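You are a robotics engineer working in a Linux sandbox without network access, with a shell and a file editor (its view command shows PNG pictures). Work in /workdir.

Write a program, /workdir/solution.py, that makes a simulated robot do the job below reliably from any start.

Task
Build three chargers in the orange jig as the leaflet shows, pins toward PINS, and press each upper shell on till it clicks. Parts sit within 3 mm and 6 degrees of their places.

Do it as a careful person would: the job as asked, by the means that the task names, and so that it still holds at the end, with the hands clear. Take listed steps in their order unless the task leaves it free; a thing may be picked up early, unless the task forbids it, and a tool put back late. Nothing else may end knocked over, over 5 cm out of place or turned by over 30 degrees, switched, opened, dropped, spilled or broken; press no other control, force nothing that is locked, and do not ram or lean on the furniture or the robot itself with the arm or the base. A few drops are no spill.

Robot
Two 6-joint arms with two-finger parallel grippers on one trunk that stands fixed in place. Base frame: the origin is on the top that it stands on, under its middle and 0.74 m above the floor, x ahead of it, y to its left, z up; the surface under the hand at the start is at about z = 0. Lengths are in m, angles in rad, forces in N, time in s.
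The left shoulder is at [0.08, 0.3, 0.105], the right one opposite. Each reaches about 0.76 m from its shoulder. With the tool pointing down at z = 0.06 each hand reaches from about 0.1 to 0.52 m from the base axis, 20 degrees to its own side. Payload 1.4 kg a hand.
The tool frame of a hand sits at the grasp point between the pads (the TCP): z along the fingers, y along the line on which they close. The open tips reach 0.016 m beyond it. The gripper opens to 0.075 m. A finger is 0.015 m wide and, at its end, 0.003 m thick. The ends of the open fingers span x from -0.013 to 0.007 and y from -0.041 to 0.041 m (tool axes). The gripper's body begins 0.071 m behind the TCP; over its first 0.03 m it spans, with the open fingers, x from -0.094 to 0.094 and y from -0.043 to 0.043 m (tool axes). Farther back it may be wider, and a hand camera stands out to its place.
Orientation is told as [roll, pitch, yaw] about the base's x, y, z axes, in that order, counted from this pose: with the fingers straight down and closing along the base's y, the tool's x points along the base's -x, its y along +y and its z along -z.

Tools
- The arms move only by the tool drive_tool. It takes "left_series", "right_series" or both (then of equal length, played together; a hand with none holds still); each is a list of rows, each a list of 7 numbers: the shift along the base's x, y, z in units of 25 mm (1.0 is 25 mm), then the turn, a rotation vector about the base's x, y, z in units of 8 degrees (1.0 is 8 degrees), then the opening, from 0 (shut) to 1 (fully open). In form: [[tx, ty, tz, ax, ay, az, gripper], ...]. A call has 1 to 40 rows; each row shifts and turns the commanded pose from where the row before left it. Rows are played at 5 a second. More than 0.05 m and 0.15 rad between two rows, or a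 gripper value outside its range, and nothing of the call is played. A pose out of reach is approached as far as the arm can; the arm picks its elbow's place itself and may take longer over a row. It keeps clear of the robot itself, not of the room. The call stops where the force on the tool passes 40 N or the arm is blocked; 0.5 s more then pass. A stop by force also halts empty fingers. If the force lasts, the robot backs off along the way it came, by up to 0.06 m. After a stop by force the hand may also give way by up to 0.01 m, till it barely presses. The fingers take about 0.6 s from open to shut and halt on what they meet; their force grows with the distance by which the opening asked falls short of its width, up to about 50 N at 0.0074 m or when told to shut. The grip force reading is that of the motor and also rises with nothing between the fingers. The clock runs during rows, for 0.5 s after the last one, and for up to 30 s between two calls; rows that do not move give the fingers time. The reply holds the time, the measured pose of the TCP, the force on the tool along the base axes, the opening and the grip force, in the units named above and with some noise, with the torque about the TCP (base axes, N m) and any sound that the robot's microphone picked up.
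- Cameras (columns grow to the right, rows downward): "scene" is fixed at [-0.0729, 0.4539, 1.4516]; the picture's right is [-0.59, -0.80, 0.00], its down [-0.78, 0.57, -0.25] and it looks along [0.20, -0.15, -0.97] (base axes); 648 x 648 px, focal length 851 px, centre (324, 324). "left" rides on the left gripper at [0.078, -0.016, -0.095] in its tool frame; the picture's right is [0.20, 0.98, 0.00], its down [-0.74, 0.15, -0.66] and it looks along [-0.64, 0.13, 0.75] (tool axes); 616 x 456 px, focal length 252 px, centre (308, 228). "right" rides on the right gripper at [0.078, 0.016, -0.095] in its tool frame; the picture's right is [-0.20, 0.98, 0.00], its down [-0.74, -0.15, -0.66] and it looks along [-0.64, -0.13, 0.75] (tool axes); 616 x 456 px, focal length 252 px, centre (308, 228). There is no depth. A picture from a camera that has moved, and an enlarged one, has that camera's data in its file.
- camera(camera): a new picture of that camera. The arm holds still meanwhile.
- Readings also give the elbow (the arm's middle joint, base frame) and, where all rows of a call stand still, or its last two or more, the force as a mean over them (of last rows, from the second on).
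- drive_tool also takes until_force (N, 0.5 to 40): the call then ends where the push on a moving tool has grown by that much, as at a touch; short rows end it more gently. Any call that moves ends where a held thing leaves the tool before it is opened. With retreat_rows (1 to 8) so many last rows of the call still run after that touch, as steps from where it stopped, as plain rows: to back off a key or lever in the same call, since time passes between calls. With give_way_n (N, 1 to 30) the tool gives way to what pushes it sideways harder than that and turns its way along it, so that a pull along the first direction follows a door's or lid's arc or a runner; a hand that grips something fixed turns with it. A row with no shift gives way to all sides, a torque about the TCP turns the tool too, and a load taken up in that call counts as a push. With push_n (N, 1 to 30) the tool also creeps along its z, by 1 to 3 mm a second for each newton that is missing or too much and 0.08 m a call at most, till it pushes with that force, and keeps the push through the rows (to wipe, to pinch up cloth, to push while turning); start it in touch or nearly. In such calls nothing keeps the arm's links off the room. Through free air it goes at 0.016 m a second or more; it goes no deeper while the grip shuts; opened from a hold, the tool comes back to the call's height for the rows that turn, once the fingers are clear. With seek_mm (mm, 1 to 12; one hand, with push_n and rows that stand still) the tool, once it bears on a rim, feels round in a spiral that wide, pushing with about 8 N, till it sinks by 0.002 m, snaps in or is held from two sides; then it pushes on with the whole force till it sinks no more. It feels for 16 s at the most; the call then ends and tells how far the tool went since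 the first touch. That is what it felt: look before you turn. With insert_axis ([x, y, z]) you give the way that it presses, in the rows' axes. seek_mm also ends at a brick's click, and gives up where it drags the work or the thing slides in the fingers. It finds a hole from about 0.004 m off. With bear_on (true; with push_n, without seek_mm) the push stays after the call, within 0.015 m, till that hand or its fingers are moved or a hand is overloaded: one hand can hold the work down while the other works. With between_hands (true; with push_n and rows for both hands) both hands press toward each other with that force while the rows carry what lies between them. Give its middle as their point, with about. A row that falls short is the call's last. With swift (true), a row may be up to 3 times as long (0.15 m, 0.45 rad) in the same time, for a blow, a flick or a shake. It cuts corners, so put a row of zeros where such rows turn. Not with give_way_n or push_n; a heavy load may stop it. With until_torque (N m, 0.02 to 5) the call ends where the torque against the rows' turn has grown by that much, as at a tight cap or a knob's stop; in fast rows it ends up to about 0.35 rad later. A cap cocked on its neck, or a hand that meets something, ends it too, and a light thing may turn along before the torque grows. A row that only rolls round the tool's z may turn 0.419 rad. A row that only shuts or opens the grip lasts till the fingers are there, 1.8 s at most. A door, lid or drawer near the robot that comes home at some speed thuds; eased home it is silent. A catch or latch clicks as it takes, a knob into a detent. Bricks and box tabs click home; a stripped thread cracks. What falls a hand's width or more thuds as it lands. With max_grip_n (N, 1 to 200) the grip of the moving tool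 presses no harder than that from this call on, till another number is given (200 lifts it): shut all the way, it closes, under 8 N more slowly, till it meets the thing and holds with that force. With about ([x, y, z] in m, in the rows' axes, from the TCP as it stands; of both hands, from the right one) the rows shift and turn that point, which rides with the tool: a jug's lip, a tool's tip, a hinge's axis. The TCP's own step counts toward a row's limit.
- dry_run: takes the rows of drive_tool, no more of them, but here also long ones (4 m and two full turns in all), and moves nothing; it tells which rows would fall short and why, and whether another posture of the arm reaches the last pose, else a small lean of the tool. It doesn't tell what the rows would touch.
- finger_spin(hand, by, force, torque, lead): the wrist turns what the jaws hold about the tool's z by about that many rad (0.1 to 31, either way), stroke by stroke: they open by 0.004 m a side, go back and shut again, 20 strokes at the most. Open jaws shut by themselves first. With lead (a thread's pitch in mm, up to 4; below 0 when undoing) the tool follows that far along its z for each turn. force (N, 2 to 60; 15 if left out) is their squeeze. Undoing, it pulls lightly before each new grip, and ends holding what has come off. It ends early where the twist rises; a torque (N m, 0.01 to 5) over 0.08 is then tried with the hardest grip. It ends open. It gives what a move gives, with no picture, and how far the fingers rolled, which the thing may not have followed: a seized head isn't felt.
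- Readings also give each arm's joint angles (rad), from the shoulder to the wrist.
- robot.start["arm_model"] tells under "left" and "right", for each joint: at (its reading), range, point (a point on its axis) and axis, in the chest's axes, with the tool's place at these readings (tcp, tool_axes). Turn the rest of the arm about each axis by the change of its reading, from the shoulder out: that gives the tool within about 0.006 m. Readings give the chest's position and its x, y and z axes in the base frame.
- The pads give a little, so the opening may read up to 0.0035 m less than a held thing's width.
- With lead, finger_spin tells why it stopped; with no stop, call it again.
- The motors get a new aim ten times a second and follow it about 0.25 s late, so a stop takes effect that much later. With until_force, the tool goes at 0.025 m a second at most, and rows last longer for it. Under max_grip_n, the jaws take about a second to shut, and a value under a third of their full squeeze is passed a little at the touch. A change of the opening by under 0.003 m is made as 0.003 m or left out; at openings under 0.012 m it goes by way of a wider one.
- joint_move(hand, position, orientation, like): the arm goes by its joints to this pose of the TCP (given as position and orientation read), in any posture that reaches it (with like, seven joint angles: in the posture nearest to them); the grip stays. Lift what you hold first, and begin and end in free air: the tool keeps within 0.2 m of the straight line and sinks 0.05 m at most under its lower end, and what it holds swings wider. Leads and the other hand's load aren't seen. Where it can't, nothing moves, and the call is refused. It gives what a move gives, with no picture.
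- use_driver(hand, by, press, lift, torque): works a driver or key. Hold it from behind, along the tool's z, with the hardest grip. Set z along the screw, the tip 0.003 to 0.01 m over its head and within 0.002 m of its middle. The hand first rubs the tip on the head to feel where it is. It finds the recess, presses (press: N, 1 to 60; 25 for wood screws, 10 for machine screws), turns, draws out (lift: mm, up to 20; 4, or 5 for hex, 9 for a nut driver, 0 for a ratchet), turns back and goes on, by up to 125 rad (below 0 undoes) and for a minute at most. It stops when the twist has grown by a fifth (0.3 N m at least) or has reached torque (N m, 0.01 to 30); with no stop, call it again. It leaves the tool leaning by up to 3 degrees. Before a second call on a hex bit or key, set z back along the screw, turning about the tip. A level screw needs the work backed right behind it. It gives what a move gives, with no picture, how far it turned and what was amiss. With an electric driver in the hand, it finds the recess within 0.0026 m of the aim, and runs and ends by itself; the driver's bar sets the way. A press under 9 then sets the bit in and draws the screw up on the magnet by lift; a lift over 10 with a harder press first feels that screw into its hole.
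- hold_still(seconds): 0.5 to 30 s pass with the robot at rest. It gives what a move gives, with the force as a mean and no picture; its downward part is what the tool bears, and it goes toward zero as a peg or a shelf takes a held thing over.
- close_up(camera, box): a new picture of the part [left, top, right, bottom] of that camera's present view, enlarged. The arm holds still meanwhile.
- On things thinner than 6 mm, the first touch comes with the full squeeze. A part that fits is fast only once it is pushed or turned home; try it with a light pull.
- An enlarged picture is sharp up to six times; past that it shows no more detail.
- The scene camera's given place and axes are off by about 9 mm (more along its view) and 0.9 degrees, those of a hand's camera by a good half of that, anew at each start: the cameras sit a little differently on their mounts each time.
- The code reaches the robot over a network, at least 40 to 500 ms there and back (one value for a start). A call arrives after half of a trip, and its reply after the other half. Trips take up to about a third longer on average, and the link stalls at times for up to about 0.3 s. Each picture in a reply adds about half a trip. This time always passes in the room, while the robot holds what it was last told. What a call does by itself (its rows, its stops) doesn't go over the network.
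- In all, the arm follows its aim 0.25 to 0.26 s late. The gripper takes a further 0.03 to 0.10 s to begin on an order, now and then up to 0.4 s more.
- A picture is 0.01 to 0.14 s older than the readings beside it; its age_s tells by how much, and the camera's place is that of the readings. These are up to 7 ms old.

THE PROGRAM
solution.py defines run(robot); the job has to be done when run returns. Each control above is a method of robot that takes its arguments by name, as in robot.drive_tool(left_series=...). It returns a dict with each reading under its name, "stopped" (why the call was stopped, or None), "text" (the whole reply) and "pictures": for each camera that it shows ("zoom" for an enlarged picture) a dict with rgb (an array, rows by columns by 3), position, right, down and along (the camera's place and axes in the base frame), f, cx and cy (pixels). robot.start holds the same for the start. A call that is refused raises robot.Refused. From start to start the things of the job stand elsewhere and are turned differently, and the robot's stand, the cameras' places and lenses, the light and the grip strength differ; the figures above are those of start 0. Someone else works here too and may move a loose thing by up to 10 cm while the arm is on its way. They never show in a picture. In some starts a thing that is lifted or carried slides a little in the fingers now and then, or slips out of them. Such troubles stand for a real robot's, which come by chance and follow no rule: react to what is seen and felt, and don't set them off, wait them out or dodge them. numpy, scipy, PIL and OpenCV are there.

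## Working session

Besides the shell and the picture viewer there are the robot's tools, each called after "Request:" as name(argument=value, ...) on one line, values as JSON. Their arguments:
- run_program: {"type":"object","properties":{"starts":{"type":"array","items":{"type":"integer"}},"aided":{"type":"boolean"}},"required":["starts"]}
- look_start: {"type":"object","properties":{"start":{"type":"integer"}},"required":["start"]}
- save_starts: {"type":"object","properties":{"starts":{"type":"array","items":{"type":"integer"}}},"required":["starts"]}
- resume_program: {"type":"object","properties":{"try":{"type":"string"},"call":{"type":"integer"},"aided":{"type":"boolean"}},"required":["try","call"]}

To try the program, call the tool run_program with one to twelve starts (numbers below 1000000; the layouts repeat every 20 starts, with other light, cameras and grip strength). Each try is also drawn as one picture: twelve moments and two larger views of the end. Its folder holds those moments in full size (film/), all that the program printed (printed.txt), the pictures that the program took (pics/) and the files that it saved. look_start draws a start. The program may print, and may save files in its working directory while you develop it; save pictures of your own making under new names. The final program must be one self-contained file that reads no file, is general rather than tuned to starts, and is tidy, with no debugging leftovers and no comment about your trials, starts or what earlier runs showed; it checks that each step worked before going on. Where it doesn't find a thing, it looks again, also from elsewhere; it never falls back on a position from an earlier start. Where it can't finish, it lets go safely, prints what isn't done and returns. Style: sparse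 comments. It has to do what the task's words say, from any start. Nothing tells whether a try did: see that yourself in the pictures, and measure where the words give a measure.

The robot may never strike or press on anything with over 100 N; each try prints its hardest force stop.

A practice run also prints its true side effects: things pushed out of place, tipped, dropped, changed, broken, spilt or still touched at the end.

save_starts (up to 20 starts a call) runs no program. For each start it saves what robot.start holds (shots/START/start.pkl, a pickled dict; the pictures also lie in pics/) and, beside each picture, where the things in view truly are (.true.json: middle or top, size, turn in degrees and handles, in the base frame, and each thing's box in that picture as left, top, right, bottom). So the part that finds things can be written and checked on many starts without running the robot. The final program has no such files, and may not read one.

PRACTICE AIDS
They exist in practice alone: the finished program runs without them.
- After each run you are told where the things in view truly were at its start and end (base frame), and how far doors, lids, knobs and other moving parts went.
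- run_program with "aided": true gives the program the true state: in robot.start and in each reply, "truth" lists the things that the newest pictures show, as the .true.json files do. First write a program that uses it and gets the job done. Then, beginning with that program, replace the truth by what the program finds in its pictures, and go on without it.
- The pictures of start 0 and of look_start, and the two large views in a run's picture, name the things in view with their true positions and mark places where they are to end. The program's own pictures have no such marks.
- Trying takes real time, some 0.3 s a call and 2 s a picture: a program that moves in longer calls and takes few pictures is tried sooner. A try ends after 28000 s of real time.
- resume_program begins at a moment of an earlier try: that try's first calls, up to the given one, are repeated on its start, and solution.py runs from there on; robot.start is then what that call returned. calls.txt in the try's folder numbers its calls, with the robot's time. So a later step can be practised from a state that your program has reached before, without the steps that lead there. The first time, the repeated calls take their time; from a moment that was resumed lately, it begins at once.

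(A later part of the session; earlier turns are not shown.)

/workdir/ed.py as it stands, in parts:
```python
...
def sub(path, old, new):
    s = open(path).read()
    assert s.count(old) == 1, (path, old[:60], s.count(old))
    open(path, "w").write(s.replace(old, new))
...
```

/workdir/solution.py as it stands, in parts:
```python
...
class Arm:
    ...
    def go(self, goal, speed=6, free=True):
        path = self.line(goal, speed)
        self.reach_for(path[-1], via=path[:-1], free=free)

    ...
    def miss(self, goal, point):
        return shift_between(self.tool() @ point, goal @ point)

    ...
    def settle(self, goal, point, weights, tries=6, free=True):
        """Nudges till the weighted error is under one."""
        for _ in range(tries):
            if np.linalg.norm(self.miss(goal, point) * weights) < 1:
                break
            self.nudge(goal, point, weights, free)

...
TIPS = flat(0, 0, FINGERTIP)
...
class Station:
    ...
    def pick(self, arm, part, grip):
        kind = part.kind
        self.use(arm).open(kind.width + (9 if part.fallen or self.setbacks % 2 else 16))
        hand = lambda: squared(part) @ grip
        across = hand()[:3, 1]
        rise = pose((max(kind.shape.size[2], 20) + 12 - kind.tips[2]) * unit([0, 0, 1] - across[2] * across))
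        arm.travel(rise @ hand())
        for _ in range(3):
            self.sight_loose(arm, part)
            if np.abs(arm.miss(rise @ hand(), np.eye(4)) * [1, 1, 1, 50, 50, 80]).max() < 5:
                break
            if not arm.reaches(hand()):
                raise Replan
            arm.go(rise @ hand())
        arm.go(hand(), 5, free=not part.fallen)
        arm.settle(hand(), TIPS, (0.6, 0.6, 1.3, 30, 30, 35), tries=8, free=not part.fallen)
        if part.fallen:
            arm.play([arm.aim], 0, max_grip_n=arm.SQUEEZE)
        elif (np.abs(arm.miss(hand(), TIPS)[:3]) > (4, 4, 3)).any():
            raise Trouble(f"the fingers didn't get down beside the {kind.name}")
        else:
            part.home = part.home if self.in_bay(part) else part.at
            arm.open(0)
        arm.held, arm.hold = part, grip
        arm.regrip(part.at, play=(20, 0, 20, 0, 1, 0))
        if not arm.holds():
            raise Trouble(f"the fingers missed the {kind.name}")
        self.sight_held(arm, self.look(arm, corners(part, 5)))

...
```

```bash
cd /workdir && sed -n 1555,1590p runs/036_start134/log.txt | grep -v unlike | cut -c1-200; cat src/b_things.py; python ov.py runs/036_start134 696 697 742
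```

```text
 825   1703    l move15 111111 at [173.4 442.5 137.4] miss 5.3 -0.2 -2.4 -4 14 -1 | dq [25. 23. -6. -4.  9. 24.] sag [-14.  19. -14.   2.  -5. -15.] F [1.9, -0.4, -2.0] w 46.2
 826   1708    r move24 111111 at [149.4 -56.3 135.1] miss -0.0 -0.0 -0.1 -3 -2 4 | dq [ 2.  2. -1.  2.  3. -2.] sag [ 2.  7. -2. -3.  0.  5.] F [-0.7, -4.0, -1.6] w 46.6
 834   1712 PICK right upper shell[ 261.36 -179.34    4.  ] 
 835   1713    r open 62.1 -> 61.6 0.0
 836   1716    r move14 111111 at [ 260.2 -180.4   51.8] miss 1.2 1.0 0.2 4 -6 -2 | dq [ 1. -1. -1. -5. -1.  3.] sag [ 2.  7. -2. -5. -0.  6.] F [0.9, 1.6, 0.9] w 61.6
 837   1717     best #837 upper shell 0.46/154 at [ 251.99 -166.44    3.27] d -8.8 13.3 -0.7 -2 -1 -38
 837   1717     fit #837 upper shell 0.55/145 at [ 250.81 -166.51    2.61] d -10.0 13.3 -1.4 36 6 3099
 838   1719     best #838 upper shell 0.96/105 at [ 281.18 -166.4     3.48] d 20.3 12.1 -0.5 -5 5 -38
 838   1719     fit #838 upper shell 0.88/100 at [ 281.26 -166.45    3.32] d 20.4 12.1 -0.7 5 12 3103
 840   1721    r move5 111111 at [ 280.9 -165.9   52.2] miss 0.5 -0.3 -0.2 1 3 -3 | dq [-3.  3. -2.  1. -2.  0.] sag [ 1.  8. -3. -5. -1.  6.] F [-3.2, -2.5, -1.4] w 61.6
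 841   1722     best #841 upper shell 0.95/187 at [ 280.86 -165.27    3.8 ] d -0.6 1.0 -0.2 -2 2 4
 841   1722     fit #841 upper shell 0.87/178 at [ 280.88 -165.3     3.77] d -0.5 1.0 -0.2 -4 -8 -3138
 842   1724    r move7 111111 at [ 280.2 -165.4   22. ] miss 0.7 0.2 1.0 2 -3 3 | dq [-0. -1. -3.  2. -0. -3.] sag [ 1.  7. -4. -4. -1.  5.] F [-0.2, -1.1, 0.9] w 61.6
 843   1725    r move0 010000 at [ 280.8 -165.8   23. ] miss -0.3 0.5 0.0 -0 -1 1 | dq [ 2. -1.  1. -1.  1.  1.] sag [ 1.  7. -4. -4. -1.  5.] F [1.7, 0.4, -0.7] w 61.6
 844   1726    r open 0 -> 45.5 27.7
 845   1728     fit #845 upper shell 0.94/209 at [ 281.03 -165.99    4.11] d 0.2 0.0 0.2 -0 3 3
 845   1728 SET_DOWN right 
 846   1737    r move19 111111 at [148.7 -39.2  43.9] miss 1.3 -0.8 -1.1 2 -3 -0 | dq [-4. -2.  7. -8.  2. -3.] sag [-0.  6. -1. -7. -0.  3.] F [-0.1, 0.3, 0.3] w 45.5
 847   1737     fit #847 upper shell 0.95/207 at [148.64 -39.23  25.13] d 0.0 0.0 0.0 -0 -0 0
 848   1742    r move12 111111 at [149.6 -37.3  20.7] miss 0.4 -2.7 -4.9 -13 3 -0 | dq [-3. 11.  9. -7.  2. -3.] sag [-0.  6. -1. -7. -0.  3.] F [0.5, 0.1, 5.1] w 45.5
 848   1742 RELEASE right
 849   1743    r open 53.1 -> 53.5 0.0
 850   1745    r move6 111111 at [149.  -36.6  45.5] miss -0.1 -0.6 -0.1 -3 -0 0 | dq [0. 0. 0. 2. 1. 0.] sag [-0.  6. -1. -7. -0.  3.] F [0.7, 1.1, -0.6] w 53.5
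 850   1745 STOCK upper shell
 855   1748 PICK left upper shell[149.7  -36.96   0.  ] 
 856   1754    r move31 111111 at [ 178.7 -443.4  135.4] miss -0.1 1.4 -0.4 4 1 -4 | dq [ 1. -1.  3.  2. -2.  6.] sag [-0.  6. -0. -6. -1.  5.] F [3.3, -2.0, 0.6] w 53.5
 857   1755    l open 62.1 -> 62.3 0.1
 859   1765    l move48 111111 at [153.8 -39.1  46.5] miss -2.2 4.1 2.1 -11 5 3 | dq [ -4. -26.  27. -10.  -9.   0.] sag [-15.  13.  -9.  -1.  -8. -15.] F [0.2, 0.2, 0.2] w 62.3
 860   1766     best #860 upper shell 1.00/162 at [145.56 -43.56   3.03] d -7.6 -1.6 3.0 -4 16 -4
 860   1766     fit #860 upper shell 0.91/155 at [145.57 -43.6    3.07] d -7.6 -1.6 3.1 27 10 3138
# ---------------------------------------------------------------- the things

GROUND, DARK, WHITE, GREY = (48, 78, 66), (45, 44, 43), (215, 215, 210), (125, 125, 122)
MAT, TRAY = (45, 120, 78), (50, 55, 65)
TRAY_FLOOR, JIG_TOP, BAYS = 4, 12, (78, 0, -78)
FINGERTIP = 16
FINGERS_DOWN = pose(turn=(0, np.pi, 0))


def ring(u, v, radius):
    return [(u + radius * np.cos(a), v + radius * np.sin(a)) for a in (np.arange(10) + 0.5) * np.pi / 5]


def upright(outline, heights):
    return [(x, y, z) for x, y in outline for z in heights]


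def jig_shape():
    solids = [Solid(box((-72, 77.8), (-117.9, 117.9), (-JIG_TOP, 0)), (200, 100, 50), (120, 60, 30), (1, 1))]
    post = [(0, 0), (4, 0), (4, 15.8), (1.6, 15.8), (0, 12.8)]
    for bay, sx, sy in box(BAYS, (-1, 1), (-1, 1)):
        for pts in ([(sx * x, bay + sy * (23.5 + u), z) for u, z in post for x in (40, 60)],
                    [(sx * (56 + u), bay + sy * y, z) for u, z in post for y in (16.5, 23.5)]):
            solids.append(Solid(pts, (40, 40, 42), (25, 25, 27)))
    return Shape(solids)


def lower_shape():
    wall, height = (WHITE, GREY, (0.2, 0.2)), (0, 10)
    solids = [Solid(box((-36, 36), (-16, 16), (2, 2.1)), (185, 185, 182), GREY, track=False),
              Solid(box((-53.5, 53.5), (-21.3, 21.3), (0, 2)), GREY, track=False)]
    for s in (-1, 1):
        solids += [Solid(box((-55.6, 55.6), (s * 21.3, s * 23.15), height), *wall),
                   Solid(box((s * 53.2, s * 55.6), (-21.3, 21.3), height), *wall),
                   Solid(box((40.3, 53.2), (s * 16.2, s * 21.3), height), WHITE, GREY, track="top"),
                   Solid(box((-53.2, -40.3), (s * 10, s * 21.3), height), WHITE, GREY, track="top"),
                   Solid(box((s * 38.8, s * 40.3), (-21.3, 21.3), (0, 7.8)), WHITE, GREY, track=False)]
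    return Shape(solids)


def board_shape():
    blue, metal = (40, 110, 210), (165, 170, 185)
    cans = [(-31.15, 9.75, 15, 3.45, (30, 120, 105)), (26.6, -2.35, 17.6, 3.3, (60, 50, 65)),
            (20.4, -12.85, 17.8, 3.3, (60, 50, 65))]
    marked = [(box((-38, 38), (-20, 20), (0, 1.6)), (205, 190, 125), (90, 85, 50)),
              (box((-15.3, -0.65), (-11.25, 5.05), (14.8, 15.8)), DARK),
              (box((-12.9, -2.5), (-8.4, 2.3), (15.8, 16)), (240, 230, 110)),
              (box((12.6, 18.8), (-4.75, 4.75), (1.6, 4.9)), DARK),
              (box((-10, -3.6), (11.6, 16.3), (1.6, 4.9)), DARK)]
    marked += [(upright(ring(x, y, 1.03 * r), (z - 0.05, z)), metal) for x, y, z, r, _ in cans]
    plain = [(box((-16.3, 0), (-12, 5.8), (1.6, 14.8)), (110, 110, 55)), (box((-20, 4), (-10.7, 4.7), (1.6, 4)), DARK),
             (box((-11, 2.5), (-17.3, -14.5), (1.6, 9.5)), blue), (box((-32.5, -26.5), (-1, 2), (1.6, 9)), blue),
             (upright(ring(15.1, 9.7, 2.3), (1.6, 10.7)), (60, 70, 80))]
    plain += [(upright(ring(x, y, r + 1.4), (1.6, z - 0.05)), colour) for x, y, z, r, colour in cans]
    return Shape([Solid(*piece, track="top") for piece in marked] + [Solid(*piece, track=False) for piece in plain])


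def pin_shape():
    solids = [Solid(box((-5.8, 5.8), (-16, 16), (0, 20)), (125, 125, 132), (80, 78, 78), (0.5, 1.2))]
    for s in (-1, 1):
        solids += [Solid(box((-4, 2.07), (s * 7.43, s * 11.54), (20, 20.2)), (130, 95, 30)),
                   Solid([(x, y, z) for y, z in ring(s * 9.5, 12, 1.7) for x in (5.8, 24.5)], (135, 135, 135))]
    return Shape(solids)


def port_shape():
    return Shape([Solid(box((-5.8, 5.8), (-9, 9), (0, 19.9)), (55, 105, 185), (28, 58, 120), (0.5, 1.2)),
                  Solid(box((-8.3, -5.8), (-6.94, 6.94), (7.9, 13.5)), (130, 135, 150), (20, 20, 20), track=False),
                  Solid(box((-8.35, -8), (-5.8, 5.8), (9.7, 13.5)), (135, 135, 135), track=False)])


def shield_shape():
    legs = [Solid(box((-11.85, 11.85), (s * 18.6, s * 19.85), (0, 15.5)), GROUND, track=False) for s in (-1, 1)]
    return Shape([Solid(box((-11.85, 11.85), (-19.85, 19.85), (15.5, 17)), (140, 140, 140), GROUND, track="top")] + legs)


def upper_shape():
    arrow = upright([(-43, 0), (-32.3, 8.9), (-32.3, -8.9)], (17, 17.05))
    return Shape([Solid(box((-55.55, 55.55), (-23.05, 23.05), (0, 17)), WHITE, GREY, (0.3, 0)),
                  Solid(arrow, (50, 95, 195), track="top")])


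def finger_shape(opening):
    levels = [(FINGERTIP, (7, -4.8), (0, 2.95)), (-9, (6.5, -26.5), (0.5, 7.4)), (-48, (6.8, -59.4), (3.2, 22.9))]
    solids = [Solid(box((-60, 12), (-opening / 2 - 28, opening / 2 + 28), (-100, -48)), DARK, track=False)]
    for s in (-1, 1):
        cuts = [box(xs, [s * (opening / 2 + y) for y in ys], [z]) for z, xs, ys in levels]
        solids += [Solid(cuts[0] + cuts[1], DARK), Solid(cuts[1] + cuts[2], DARK)]
    return Shape(solids)


@dataclass(eq=False)
class Kind:
    name: str
    shape: Shape
    seat: tuple     # its origin in the lower shell's frame
    entry: float    # how far over its seat it may first touch something
    drop: float     # how far over its seat it may be let go
    tips: tuple     # where the fingertips go
    width: float
    unlike: float   # how much a picture of it may differ from its rough colours
    tint: tuple = (1, 0, 0)

    @property
    def weights(self):
        """How much an error in each of the six ways counts over its seat."""
        return np.array([1, 1, 0.5, 25, 25, max(25, self.shape.size[0] / 2)]) / 0.7


LOWER = Kind("lower shell", lower_shape(), (0, 0, 0), 15.8, 5, (0, 0, 2), 46.3, 0.26)
BOARD = Kind("board", board_shape(), (0, 0, 3.5), 6.5, 3.2, (-7, -3, 11.6), 17.8, 0.34)
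PIN = Kind("pin block", pin_shape(), (46.6, 0, 2), 8, 4, (-1, 0, 10), 32, 0.21)
PORT = Kind("port block", port_shape(), (-46.6, 0, 2), 8, 4, (-1, 0, 10), 18, 0.28, (-0.5, -0.5, 1))
SHIELD = Kind("heat shield", shield_shape(), (-7.3, -0.3, 5.1), 8, 2.6, (0, 0, 7.5), 40, 0.18)
UPPER = Kind("upper shell", upper_shape(), (0, 0, 10.7), 5.1, 4.4, (0, 0, 3), 46.1, 0.2)
STEPS = (LOWER, BOARD, PIN, PORT, SHIELD, UPPER)


@dataclass(eq=False)
class Thing:
    shape: Shape
    at: np.ndarray
    kind: Kind = None
    home: np.ndarray = None   # where it last stood
    fallen: bool = False
    lost: bool = False


def corners(thing, margin=0):
    return np.vstack([put(thing.at, thing.shape.pts) + d for d in box((-margin, margin), (-margin, margin), [0])])


def lowest(thing, at):
    return put(at, thing.shape.pts)[:, 2].min()


def covers(thing, at):
    return (np.abs(put(inv(thing.at), at[:3, 3]) - thing.shape.centre)[:2] < thing.shape.size[:2] / 2 + 3).all()
```

View /workdir/tmp/ov.png

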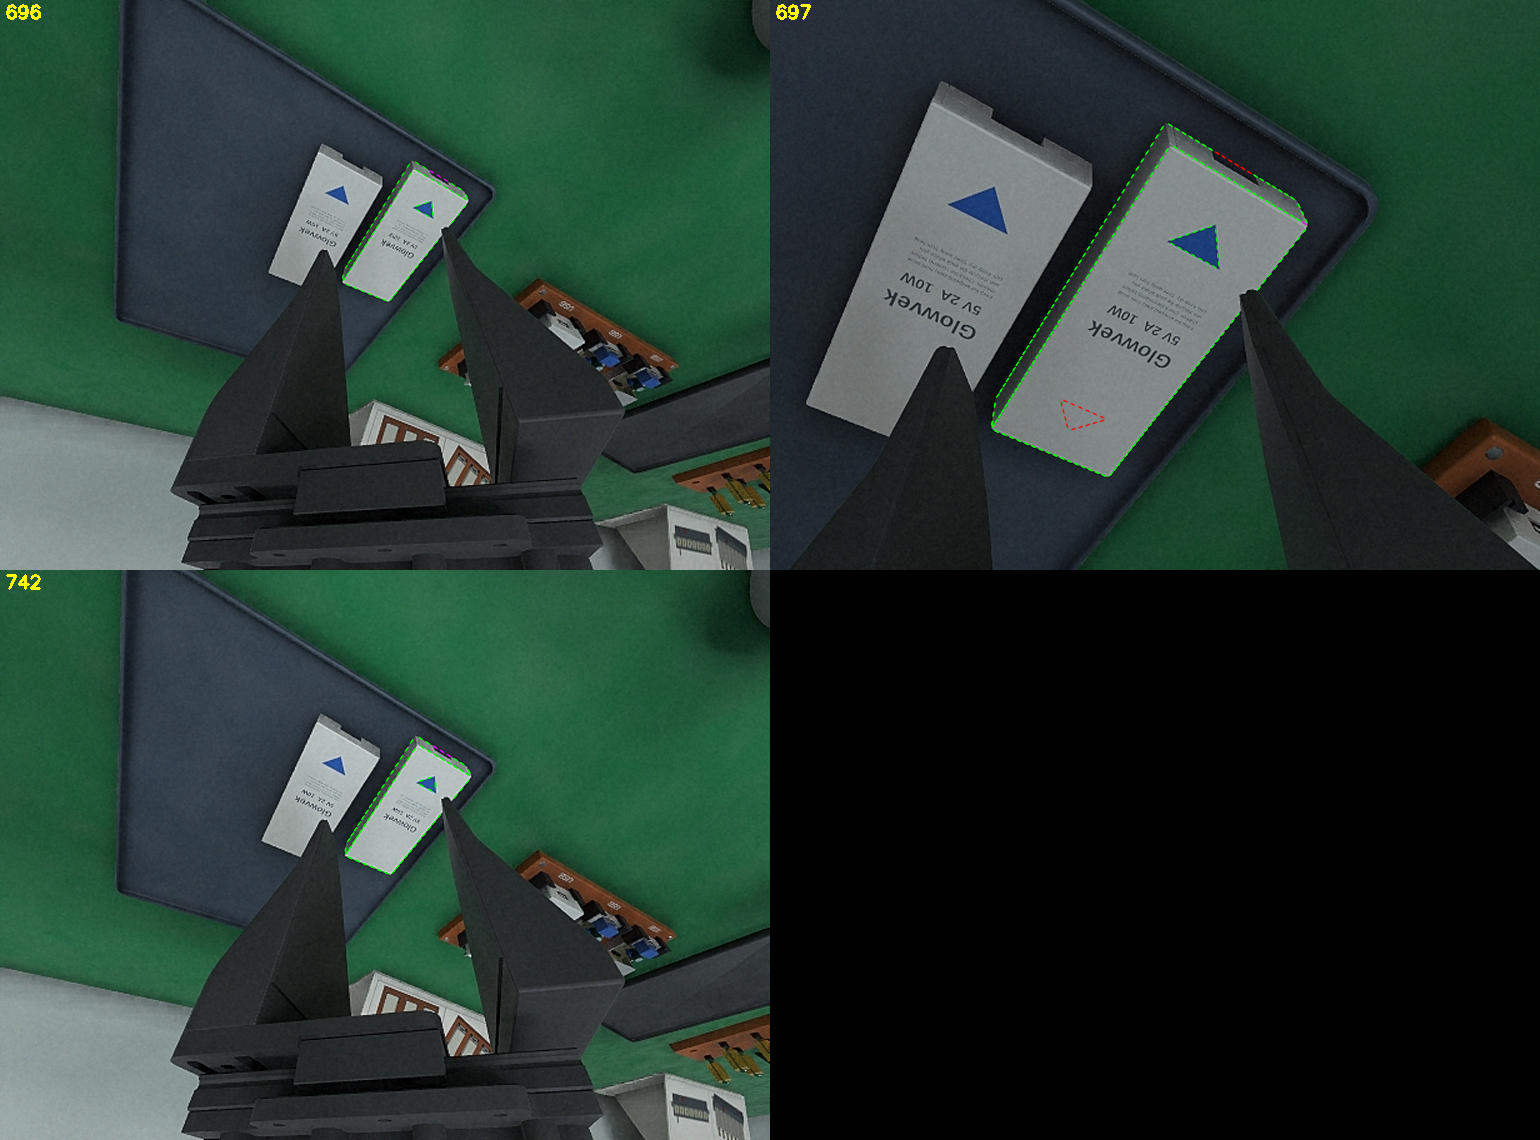

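```bash
cd /workdir && cp -r src src_036 && PYTHONPATH=. python - <<'E'
from ed import *
sub(J, """        arm.go(hand(), 5, free=not part.fallen)
        arm.settle(hand(), TIPS, (0.6, 0.6, 1.3, 30, 30, 35), tries=8, free=not part.fallen)
""", """        arm.go(hand(), 5, free=not part.fallen)
        if part.fallen or arm.miss(hand(), TIPS)[2] > -9:
            for care, tries in ((1, 8), (0.5, 3)):
                arm.settle(hand(), TIPS, care * np.array([0.6, 0.6, 1.3, 30, 30, 35]), tries, free=not part.fallen)
""")
sub(J, "self.setbacks % 2", "self.setbacks % 3")
E
diff -r src src_036; ./build.sh final; cat src/a_geometry.py | head -40; grep -n "print(\|open(\"\|import " solution.py
```

```text
diff -r src/e_job.py src_036/e_job.py
323c323
<         self.use(arm).open(kind.width + (9 if part.fallen or self.setbacks % 3 else 16))
---
>         self.use(arm).open(kind.width + (9 if part.fallen or self.setbacks % 2 else 16))
336,338c336
<         if part.fallen or arm.miss(hand(), TIPS)[2] > -9:
<             for care, tries in ((1, 8), (0.5, 3)):
<                 arm.settle(hand(), TIPS, care * np.array([0.6, 0.6, 1.3, 30, 30, 35]), tries, free=not part.fallen)
---
>         arm.settle(hand(), TIPS, (0.6, 0.6, 1.3, 30, 30, 35), tries=8, free=not part.fallen)
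1440 lib.py
"""Builds three chargers in the jig, steering each part by the hand's camera.

Lengths are in mm and poses are 4 x 4 matrices. A part's frame has its origin under its middle and x toward PINS.
"""
import itertools
from collections import Counter
from dataclasses import dataclass

import cv2
import numpy as np
from scipy.optimize import linear_sum_assignment
from scipy.spatial import ConvexHull
from scipy.spatial.transform import Rotation as Rot


class Trouble(Exception):
    """A step didn't work out."""


class Replan(Exception):
    """A part lies otherwise than was planned for."""


# ---------------------------------------------------------------- geometry

def pose(p=(0, 0, 0), turn=(0, 0, 0)):
    T = np.eye(4)
    T[:3, :3] = cv2.Rodrigues(np.array(turn, float))[0]
    T[:3, 3] = p
    return T


def flat(x, y, z, yaw=0):
    return pose((x, y, z), (0, 0, yaw))


def frame(metres, axes):
    return pose(np.array(metres) * 1000, Rot.from_matrix(np.transpose(axes)).as_rotvec())


5:import itertools
6:from collections import Counter
7:from dataclasses import dataclass
9:import cv2
10:import numpy as np
11:from scipy.optimize import linear_sum_assignment
12:from scipy.spatial import ConvexHull
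13:from scipy.spatial.transform import Rotation as Rot
1375:                print(trouble)
1405:            print(f"{trouble}; trying again")
1428:                print(trouble)
1431:            print(f"charger {k + 1}:", "not done, it lacks its " + ", ".join(missing) if missing else "done")
1439:        print("giving up:", trouble)
```

```bash
cd /workdir && cat src/c_vision.py
```

```text
# ---------------------------------------------------------------- vision

# How far a pose may be off in each of its six ways.
RESTING = (8, 8, 2.5, 0.012, 0.012, 0.1)
ASTRAY = (8, 8, 5, 0.02, 0.02, 0.1)
FIRM = (1, 0.5, 1, 0.006, 0.015, 0.008)
SLID = (3, 0.5, 3, 0.012, 0.05, 0.012)
FALLEN = (4, 3, 4, 0.15, 0.12, 0.08)


def tone(rgb):
    return np.log(np.maximum(rgb, 0) + 20.0)


def greenish(rgb):
    return (rgb[..., 1] > 1.35 * rgb[..., 0] + 3) & (rgb[..., 1] > 1.15 * rgb[..., 2])


@dataclass
class Fit:
    at: np.ndarray
    doubt: np.ndarray   # covariance of a shift and turn in the thing's own frame
    share: float        # of the expected edge points, how many were found
    count: int

    @property
    def found(self):
        return self.share * self.count

    @property
    def evidence(self):
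        return (self.share - 0.5) * self.count


class View:
    """A picture, the camera's pose, and the things that are expected in it."""

    def __init__(self, raw, camera=None, things=()):
        self.smooth = cv2.GaussianBlur(np.asarray(raw["rgb"], np.float32), (0, 0), 0.7)
        self.f = raw["f"]
        self.centre = np.array([raw["cx"], raw["cy"]]) - 0.5
        self.size = np.array(self.smooth.shape[1::-1])
        self.told = frame(raw["position"], [raw["right"], raw["down"], raw["along"]])
        self.camera = self.told if camera is None else camera
        self.things = list(things)
        self.gradients = {}

    def project(self, pts):
        pts = put(inv(self.camera), pts)
        return self.f * pts[..., :2] / np.maximum(pts[..., 2:], 1e-3) + self.centre

    def rays(self, uv):
        rays = np.concatenate([(uv - self.centre) / self.f, np.ones(uv.shape[:-1] + (1,))], -1)
        return unit(rays) @ self.camera[:3, :3].T

    def onto(self, uv, height):
        """Where pixels lie on a level plane."""
        rays, eye = self.rays(uv), self.camera[:3, 3]
        return eye + rays * (height - eye[2]) / np.minimum(rays[..., 2:], -0.05)

    def scale(self, at):
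        return self.f / np.linalg.norm((at - self.camera)[:3, 3])

    def gap(self, thing, A, B):
        """How far a thing at one pose shows from itself at another, across the line of sight."""
        return np.ptp([self.project(put(at, thing.shape.pts)) for at in (A, B)], axis=0).max() / self.scale(A)

    def inside(self, uv, margin=0):
        return ((uv >= margin) & (uv <= self.size - 1 - margin)).all(-1)

    def sample(self, uv):
        return cv2.remap(self.smooth, uv.astype(np.float32), None, cv2.INTER_LINEAR, borderMode=cv2.BORDER_REPLICATE)

    def colours(self, pts):
        """The colours at points, and which of them are in the picture."""
        uv = self.project(pts)
        return self.sample(uv.reshape(-1, uv.shape[-2], 2)).reshape(pts.shape), self.inside(uv)

    def trace(self, things, uv):
        """Depth, colour and the number of the thing that each pixel should show."""
        rays = self.rays(uv)
        depth, owner = np.full(len(rays), 1e4), np.full(len(rays), -1)
        colour = np.tile(np.array(GROUND, float), (len(rays), 1))
        for k, thing in enumerate(things):
            d, c = thing.shape.cast(put(inv(thing.at), self.camera[:3, 3]), rays @ thing.at[:3, :3], thing.at[2, :3])
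            hit = d < depth
            depth[hit], colour[hit], owner[hit] = d[hit], c[hit], k
        return depth, colour, owner

    def unlikeness(self, thing, at):
        """How much the picture differs from a thing's colours at a pose; more than one if it is mostly hidden."""
        uv = self.project(put(at, thing.shape.pts))
        blur = 1.3 * self.scale(at) * 40 / np.ptp(uv, axis=0)
        uv = np.dstack(np.meshgrid(*np.linspace(uv.min(0), uv.max(0), 40).T))
        whole = self.trace([Thing(thing.shape, at)], uv.reshape(-1, 2))[2] == 0
        _, colour, owner = self.trace(self.with_thing(thing, at), uv.reshape(-1, 2))
        seen = self.inside(uv) & (owner == 0).reshape(40, 40)
        if seen.sum() <= 0.4 * whole.sum():
            return 2
        soft = lambda rgb: cv2.GaussianBlur(rgb * seen[..., None], (0, 0), blur[0], sigmaY=blur[1])[seen]
        weight = soft(np.ones((40, 40, 3)))
        error = tone(soft(self.sample(uv)) / weight) - tone(soft(colour.reshape(40, 40, 3)) / weight)
        red, green, blue = error.mean(0)
        return np.linalg.norm([error.std(0).mean(), 0.25 * (green + 0.2), 0.2 * (red - blue)])

    def shows(self, part, fit):
        return fit.share > 0.7 and fit.count >= 20 and self.unlikeness(part, fit.at) < part.kind.unlike

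    def with_thing(self, thing, at):
        return [Thing(thing.shape, at)] + [t for t in self.things if t is not thing]

    def edge_points(self, shape, at, gap):
        """Points along the edges that face the camera, their normals in the picture, and their edges' numbers."""
        eye = put(inv(at), self.camera[:3, 3])
        a, b, n1, n2, bevel = np.split(shape.edges, [3, 6, 9, 12], axis=1)
        f1, f2 = ((eye - a) * n1).sum(1), ((eye - a) * n2).sum(1)
        reach = np.linalg.norm(np.cross(unit(b - a), eye - a), axis=1)
        ahead = inv(self.camera) @ at
        seen = (np.maximum(f1, f2) > 0) & (put(ahead, a)[:, 2] > 10) & (put(ahead, b)[:, 2] > 10)
        # A broken edge shows at its outer line against the background, else at its lower line.
        inward = np.where(np.minimum(f1, f2) > 0.05 * reach, n1[:, 2] > n2[:, 2], np.abs(f1) > np.abs(f2))
        shift = -bevel * np.where(inward[:, None], n1, n2)
        a, b = (a + shift)[seen], (b + shift)[seen]
        along = self.project(put(at, b)) - self.project(put(at, a))
        count = ((np.linalg.norm(along, axis=1) - 2) // gap).clip(0, 150).astype(int)
        edge = np.repeat(np.arange(len(a)), count)
        t = (np.arange(len(edge)) - np.repeat(np.cumsum(count) - count, count) + 0.7) / (count[edge] + 0.4)
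        pts = a[edge] + t[:, None] * (b - a)[edge]
        keep = self.inside(self.project(put(at, pts)), 4)
        return pts[keep], unit(along[edge])[keep] @ [[0, 1], [-1, 0]], edge[keep]

    def edges(self, thing, at, gap=None):
        """The edge points of a thing that would show at this pose, with the step in tone across each."""
        gap = gap or np.clip(thing.shape.size.max() * self.scale(at) / 10, 3, 6)
        pts, normal, edge = self.edge_points(thing.shape, at, gap)
        uv, far = self.project(put(at, pts)), np.linalg.norm(put(at, pts) - self.camera[:3, 3], axis=1)
        aside = 1.2 + 0.5 * self.f / far[:, None]
        sides = np.vstack([uv - aside * normal, uv + aside * normal])
        depth, colour, owner = self.trace(self.with_thing(thing, at), sides)
        depth, colour, owner = depth.reshape(2, -1), colour.reshape(2, -1, 3), owner.reshape(2, -1)
        slack = 1.5 + 4 * aside[:, 0] * far / self.f
        mine = ((owner == 0) & (np.abs(depth - far) < slack)).any(0) & (depth.min(0) > far - slack)
        step = tone(colour[1]) - tone(colour[0])
        keep = mine & (np.linalg.norm(step, axis=1) > 0.3)
        return pts[keep], normal[keep], step[keep], edge[keep]

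    def hits(self, uv, normal, step, reach):
        """The offsets along each normal at which the expected step peaks, and their quality from 0 to 1."""
        offsets = np.arange(-reach - 1.5, reach + 1.6, 0.5)
        line = uv[:, None] + offsets[:, None] * normal[:, None]
        along = (normal @ [[0, 1], [-1, 0]])[:, None]
        colour = sum(self.sample(line + s * along) for s in (-2.2, -0.7, 0.7, 2.2)) / 4
        before, after = colour[:, :-4], colour[:, 4:]
        change, way = (after - before) / ((before + after) / 2 + 20), unit(step)[:, None]
        strength = (change * way).sum(2)
        strength = np.minimum(strength, 2 * strength - 0.5 * np.linalg.norm(change, axis=2))
        slope = ((after - before) * way).sum(2)
        left, mid, right = slope[:, :-2], slope[:, 1:-1], slope[:, 2:]
        peak = (mid > left) & (mid >= right) & (mid > 3)
        quality = np.where(peak, strength[:, 1:-1] / (0.12 + 0.2 * np.linalg.norm(step, axis=1)[:, None]), 0).clip(0)
        at = offsets[3:-3] + 0.25 * (left - right) / np.where(peak, left - 2 * mid + right, -1)
        best = np.argsort(-quality, axis=1)[:, :3]
        quality = np.take_along_axis(quality, best, 1)
        quality = quality / np.maximum(quality[:, :1], 1)
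        return np.take_along_axis(at, best, 1), np.where(quality > 0.15, quality, 0)

    def fit(self, thing, at, slack, reaches=(7, 4, 2)):
        """Moves a thing from `at` till its edges lie on those pictured; `slack` is its doubt in each of six ways."""
        x, prior = np.zeros(6), np.diag(1 / np.square(slack))
        for reach in reaches:
            T = at @ pose(x[:3], x[3:])
            pts, normal, step, edge = self.edges(thing, T)
            if len(pts) < 6:
                return Fit(at, np.linalg.inv(prior), 0, 0)
            offsets, quality = self.hits(self.project(put(T, pts)), normal, step, reach)
            J = slopes(lambda d: (self.project(put(T @ pose(d[:3], d[3:]), pts)) * normal).sum(1), 6)
            # The errors along one edge are alike, so a long edge counts for less than its points.
            worth = np.minimum(1, (4 / np.bincount(edge)[edge]) ** 0.5)
            for blur in np.geomspace(0.6 * reach, max(0.6, 0.2 * reach), 7):
                like = quality * np.exp(-0.5 * (offsets / blur) ** 2)
                miss = (like * offsets).sum(1) / (like.sum(1) + 1e-9)
                weight = worth * like.sum(1) / (like.sum(1) + 0.15) / blur ** 2
                H = prior + J.T @ (J * weight[:, None])
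                change = np.linalg.solve(H, J.T @ (weight * miss) - prior @ x)
                x, offsets = x + change, offsets - (J @ change)[:, None]
        found = np.minimum(1, 2 * (quality * (np.abs(offsets) < 1.2)).max(1))
        return Fit(at @ pose(x[:3], x[3:]), np.linalg.inv(H), float(found.mean()), len(pts))

    def scores(self, thing, at, poses, blur):
        """How well the edges that show at one pose fit the picture under each of many poses near it."""
        if blur not in self.gradients:
            soft = tone(cv2.GaussianBlur(self.smooth, (0, 0), blur))
            self.gradients[blur] = np.dstack([cv2.Sobel(soft, cv2.CV_32F, *d) for d in ((1, 0), (0, 1))]) * blur / 3
        pts, normal, step, _ = self.edges(thing, at, gap=3 * blur)
        size = np.linalg.norm(step, axis=1, keepdims=True)
        probe = (normal[:, :, None] * unit(step)[:, None]).reshape(-1, 6) / (0.12 + 0.2 * size)
        scores = []
        for some in np.array_split(poses, len(poses) // 1000 + 1):
            uv = self.project(pts @ some[:, :3, :3].transpose(0, 2, 1) + some[:, None, :3, 3])
            ok = self.inside(uv)
            column, row = np.rint(uv * ok[..., None]).astype(int).transpose(2, 0, 1)
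            seen = np.einsum("nkc,kc->nk", self.gradients[blur][row, column], probe.astype(np.float32))
            scores.append((np.tanh(seen) * ok).sum(1) / (len(pts) + 5))
        return np.concatenate(scores)

    def best_fit(self, thing, groups, slack, blur, most=3):
        """Fits a thing from the likeliest of many poses, which come in groups of similar ones."""
        ranked = []
        for poses in groups:
            scores = self.scores(thing, poses[len(poses) // 2], poses, blur)
            ranked.append((scores.max(), poses[scores.argmax()]))
        ranked.sort(key=lambda entry: -entry[0])
        fits = [self.fit(thing, at, slack, (2.5 * blur, 4, 2)) for _, at in ranked[:most]]
        return max(fits, key=lambda fit: fit.evidence)

    def search(self, thing, at, slack, spread, headings=(0,)):
        """Finds a thing that lies within `spread` of a pose and within 15 degrees of one of the headings."""
        blur = float(np.clip(round(2 * self.scale(at)) / 2, 1, 4))
        step = 1.5 * blur / self.scale(at)
        shifts = np.array([flat(x, y, 0) for x, y, _ in box(span(spread, step), span(spread, step), [0])]) - np.eye(4)
        turns = span(0.27, min(0.13, 3 * step / thing.shape.size.max()))
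        groups = [np.concatenate([at @ flat(0, 0, 0, h + turn) + shifts for turn in turns]) for h in headings]
        return self.best_fit(thing, groups, slack, blur, most=4)

    def sweep(self, thing, heading=0):
        """Finds a big thing from a camera whose own pose is far off."""
        steps = span(0.24, 0.015)
        swings = np.array([self.camera @ pose(turn=s) @ inv(self.camera) for s in box(steps, steps, [0])])
        ray = (thing.at - self.camera)[:3, 3]
        groups = [np.concatenate([swings @ pose(far * ray) @ thing.at @ flat(0, 0, 0, heading + yaw)
                                  for yaw in span(0.11, 0.035)]) for far in (-0.06, 0, 0.06)]
        return self.best_fit(thing, groups, (20, 20, 20, 0.1, 0.1, 0.1), blur=3)

    def slid(self, part, spread, tilt):
        """Fits a part that may have slid and pitched between the fingers."""
        about = pose(part.kind.tips)
        shifts = [pose(s) @ about for s in box(span(spread, 1.5), [0], span(spread, 1.5))]
        groups = [np.array([part.at @ s @ pose(turn=(0, t, 0)) @ inv(about) for s in shifts]) for t in span(tilt, 0.08)]
        return self.best_fit(part, groups, SLID, blur=3)

    def on_level(self, thing, at, height):
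        """Fits a thing that stands level at a known height, which pins down how far off it is."""
        top = thing.shape.centre * [1, 1, 2]
        middle = self.onto(self.project(put(at, top)), height + top[2])
        return self.fit(thing, flat(*middle, yaw_of(at)) @ pose(-top), (1.5, 1, 0.1, 0.003, 0.003, 0.02), (5, 3, 2))

    def patches(self, kind):
        """Poses of the patches that stand out in a kind's tint and have about its size."""
        bright = tone(self.smooth) @ np.array(kind.tint, np.float32)
        length, breadth, height = kind.shape.size
        eye, found = self.camera[:3, 3], []
        for level in np.linspace(np.median(bright), bright.max(), 12)[1:-1]:
            for outline in cv2.findContours((bright > level).astype(np.uint8), cv2.RETR_LIST, cv2.CHAIN_APPROX_SIMPLE)[0]:
                if cv2.contourArea(outline) < 20:
                    continue
                pts = self.onto(outline[:, 0].astype(float), TRAY_FLOOR + 0.6 * height)
                (x, y), sides, _ = cv2.minAreaRect(pts[:, :2].astype(np.float32))
                slant = np.hypot(x - eye[0], y - eye[1]) / eye[2]
                extra = np.sort(sides) - np.sort([length, breadth])
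                fits = (extra < 8 + height * slant).all() and max(sides) > 0.8 * max(length, breadth) and extra[0] > -22
                if fits and slant < 1.8 and all(apart(flat(x, y, 0), other) > 5 for other in found):
                    found.append(flat(x, y, TRAY_FLOOR))
        return found

    def strays(self, thing, spread):
        """Places near a thing's last pose that show its colour rather than those of the known things, best first."""
        u, v = np.meshgrid(span(spread, 1.5), span(spread, 1.5))
        uv = self.project(put(flat(*thing.at[:2, 3], 20, yaw_of(thing.at)), np.dstack([u, v, 0 * u])))
        rgb, uv = self.sample(uv).reshape(-1, 3), uv.reshape(-1, 2)
        _, expected, owner = self.trace(self.things, uv)
        expected[owner < 0] = np.where(greenish(rgb)[:, None], MAT, TRAY)[owner < 0]
        seen = tone(rgb) - np.median((tone(rgb) - tone(expected))[self.inside(uv)], axis=0)
        off = lambda colour: np.linalg.norm(seen - tone(colour), axis=1).clip(0.2, 0.9)
        gain = off(expected) - np.min([off(solid.top) for solid in thing.shape.solids], axis=0)
        gain = (gain.clip(-0.1) * self.inside(uv)).reshape(u.shape)
        length, breadth = thing.shape.size[:2] / 6
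        soft = lambda k: cv2.GaussianBlur(gain, (0, 0), k * length, sigmaY=k * breadth, borderType=cv2.BORDER_CONSTANT)
        gain = (soft(1) - 0.7 * soft(2.5)).ravel()
        for _ in range(3):
            k = gain.argmax()
            if gain[k] > 0.02:
                yield uv[k]
            gain[np.hypot((u - u.flat[k]) / length, (v - v.flat[k]) / breadth).ravel() < 3] = 0

    def leaning(self, thing, pixel, heights):
        """Fits a thing whose middle shows near a pixel and that has turned by up to 60 degrees since its last pose."""
        shape, longest = thing.shape, thing.shape.size.max()
        step = np.clip(longest / 12, 2, 5)
        steps, fine = span(0.25 * longest, step), min(0.125, 3 * step / longest)
        middles = np.array([self.onto(pixel, z) + (x, y, 0) for x, y, z in box(steps, steps, heights)])
        shifts = np.array([pose(middle) for middle in middles]) - np.eye(4)
        turned = lambda turn: pose(turn=turn) @ flat(0, 0, 0, yaw_of(thing.at)) @ pose(-shape.centre)
        turns = [turn for turn in np.array(box(*[span(1, 3 * fine)] * 3)) if np.linalg.norm(turn) < 1]
        groups = (np.concatenate([turned(turn + tweak) + shifts for tweak in box(*[(-fine, 0, fine)] * 3)]) for turn in turns)
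        blur = round(step * self.scale(pose(middles[0])) / 1.5)
        return self.polish(thing, self.best_fit(thing, groups, FALLEN, blur, most=20))

    def polish(self, thing, fit):
        """Starts a fit anew from poses all round it, and keeps the best that stays above the table."""
        kicks = np.vstack([np.diag(FALLEN), -np.diag(FALLEN)])
        for _ in range(3):
            fits = [self.fit(thing, fit.at @ pose(kick[:3], kick[3:]), FALLEN, (10, 5, 2)) for kick in kicks]
            fit = max(fits + [fit], key=lambda f: f.evidence + 2 * min(0, lowest(thing, f.at) + 2))
        return fit
```

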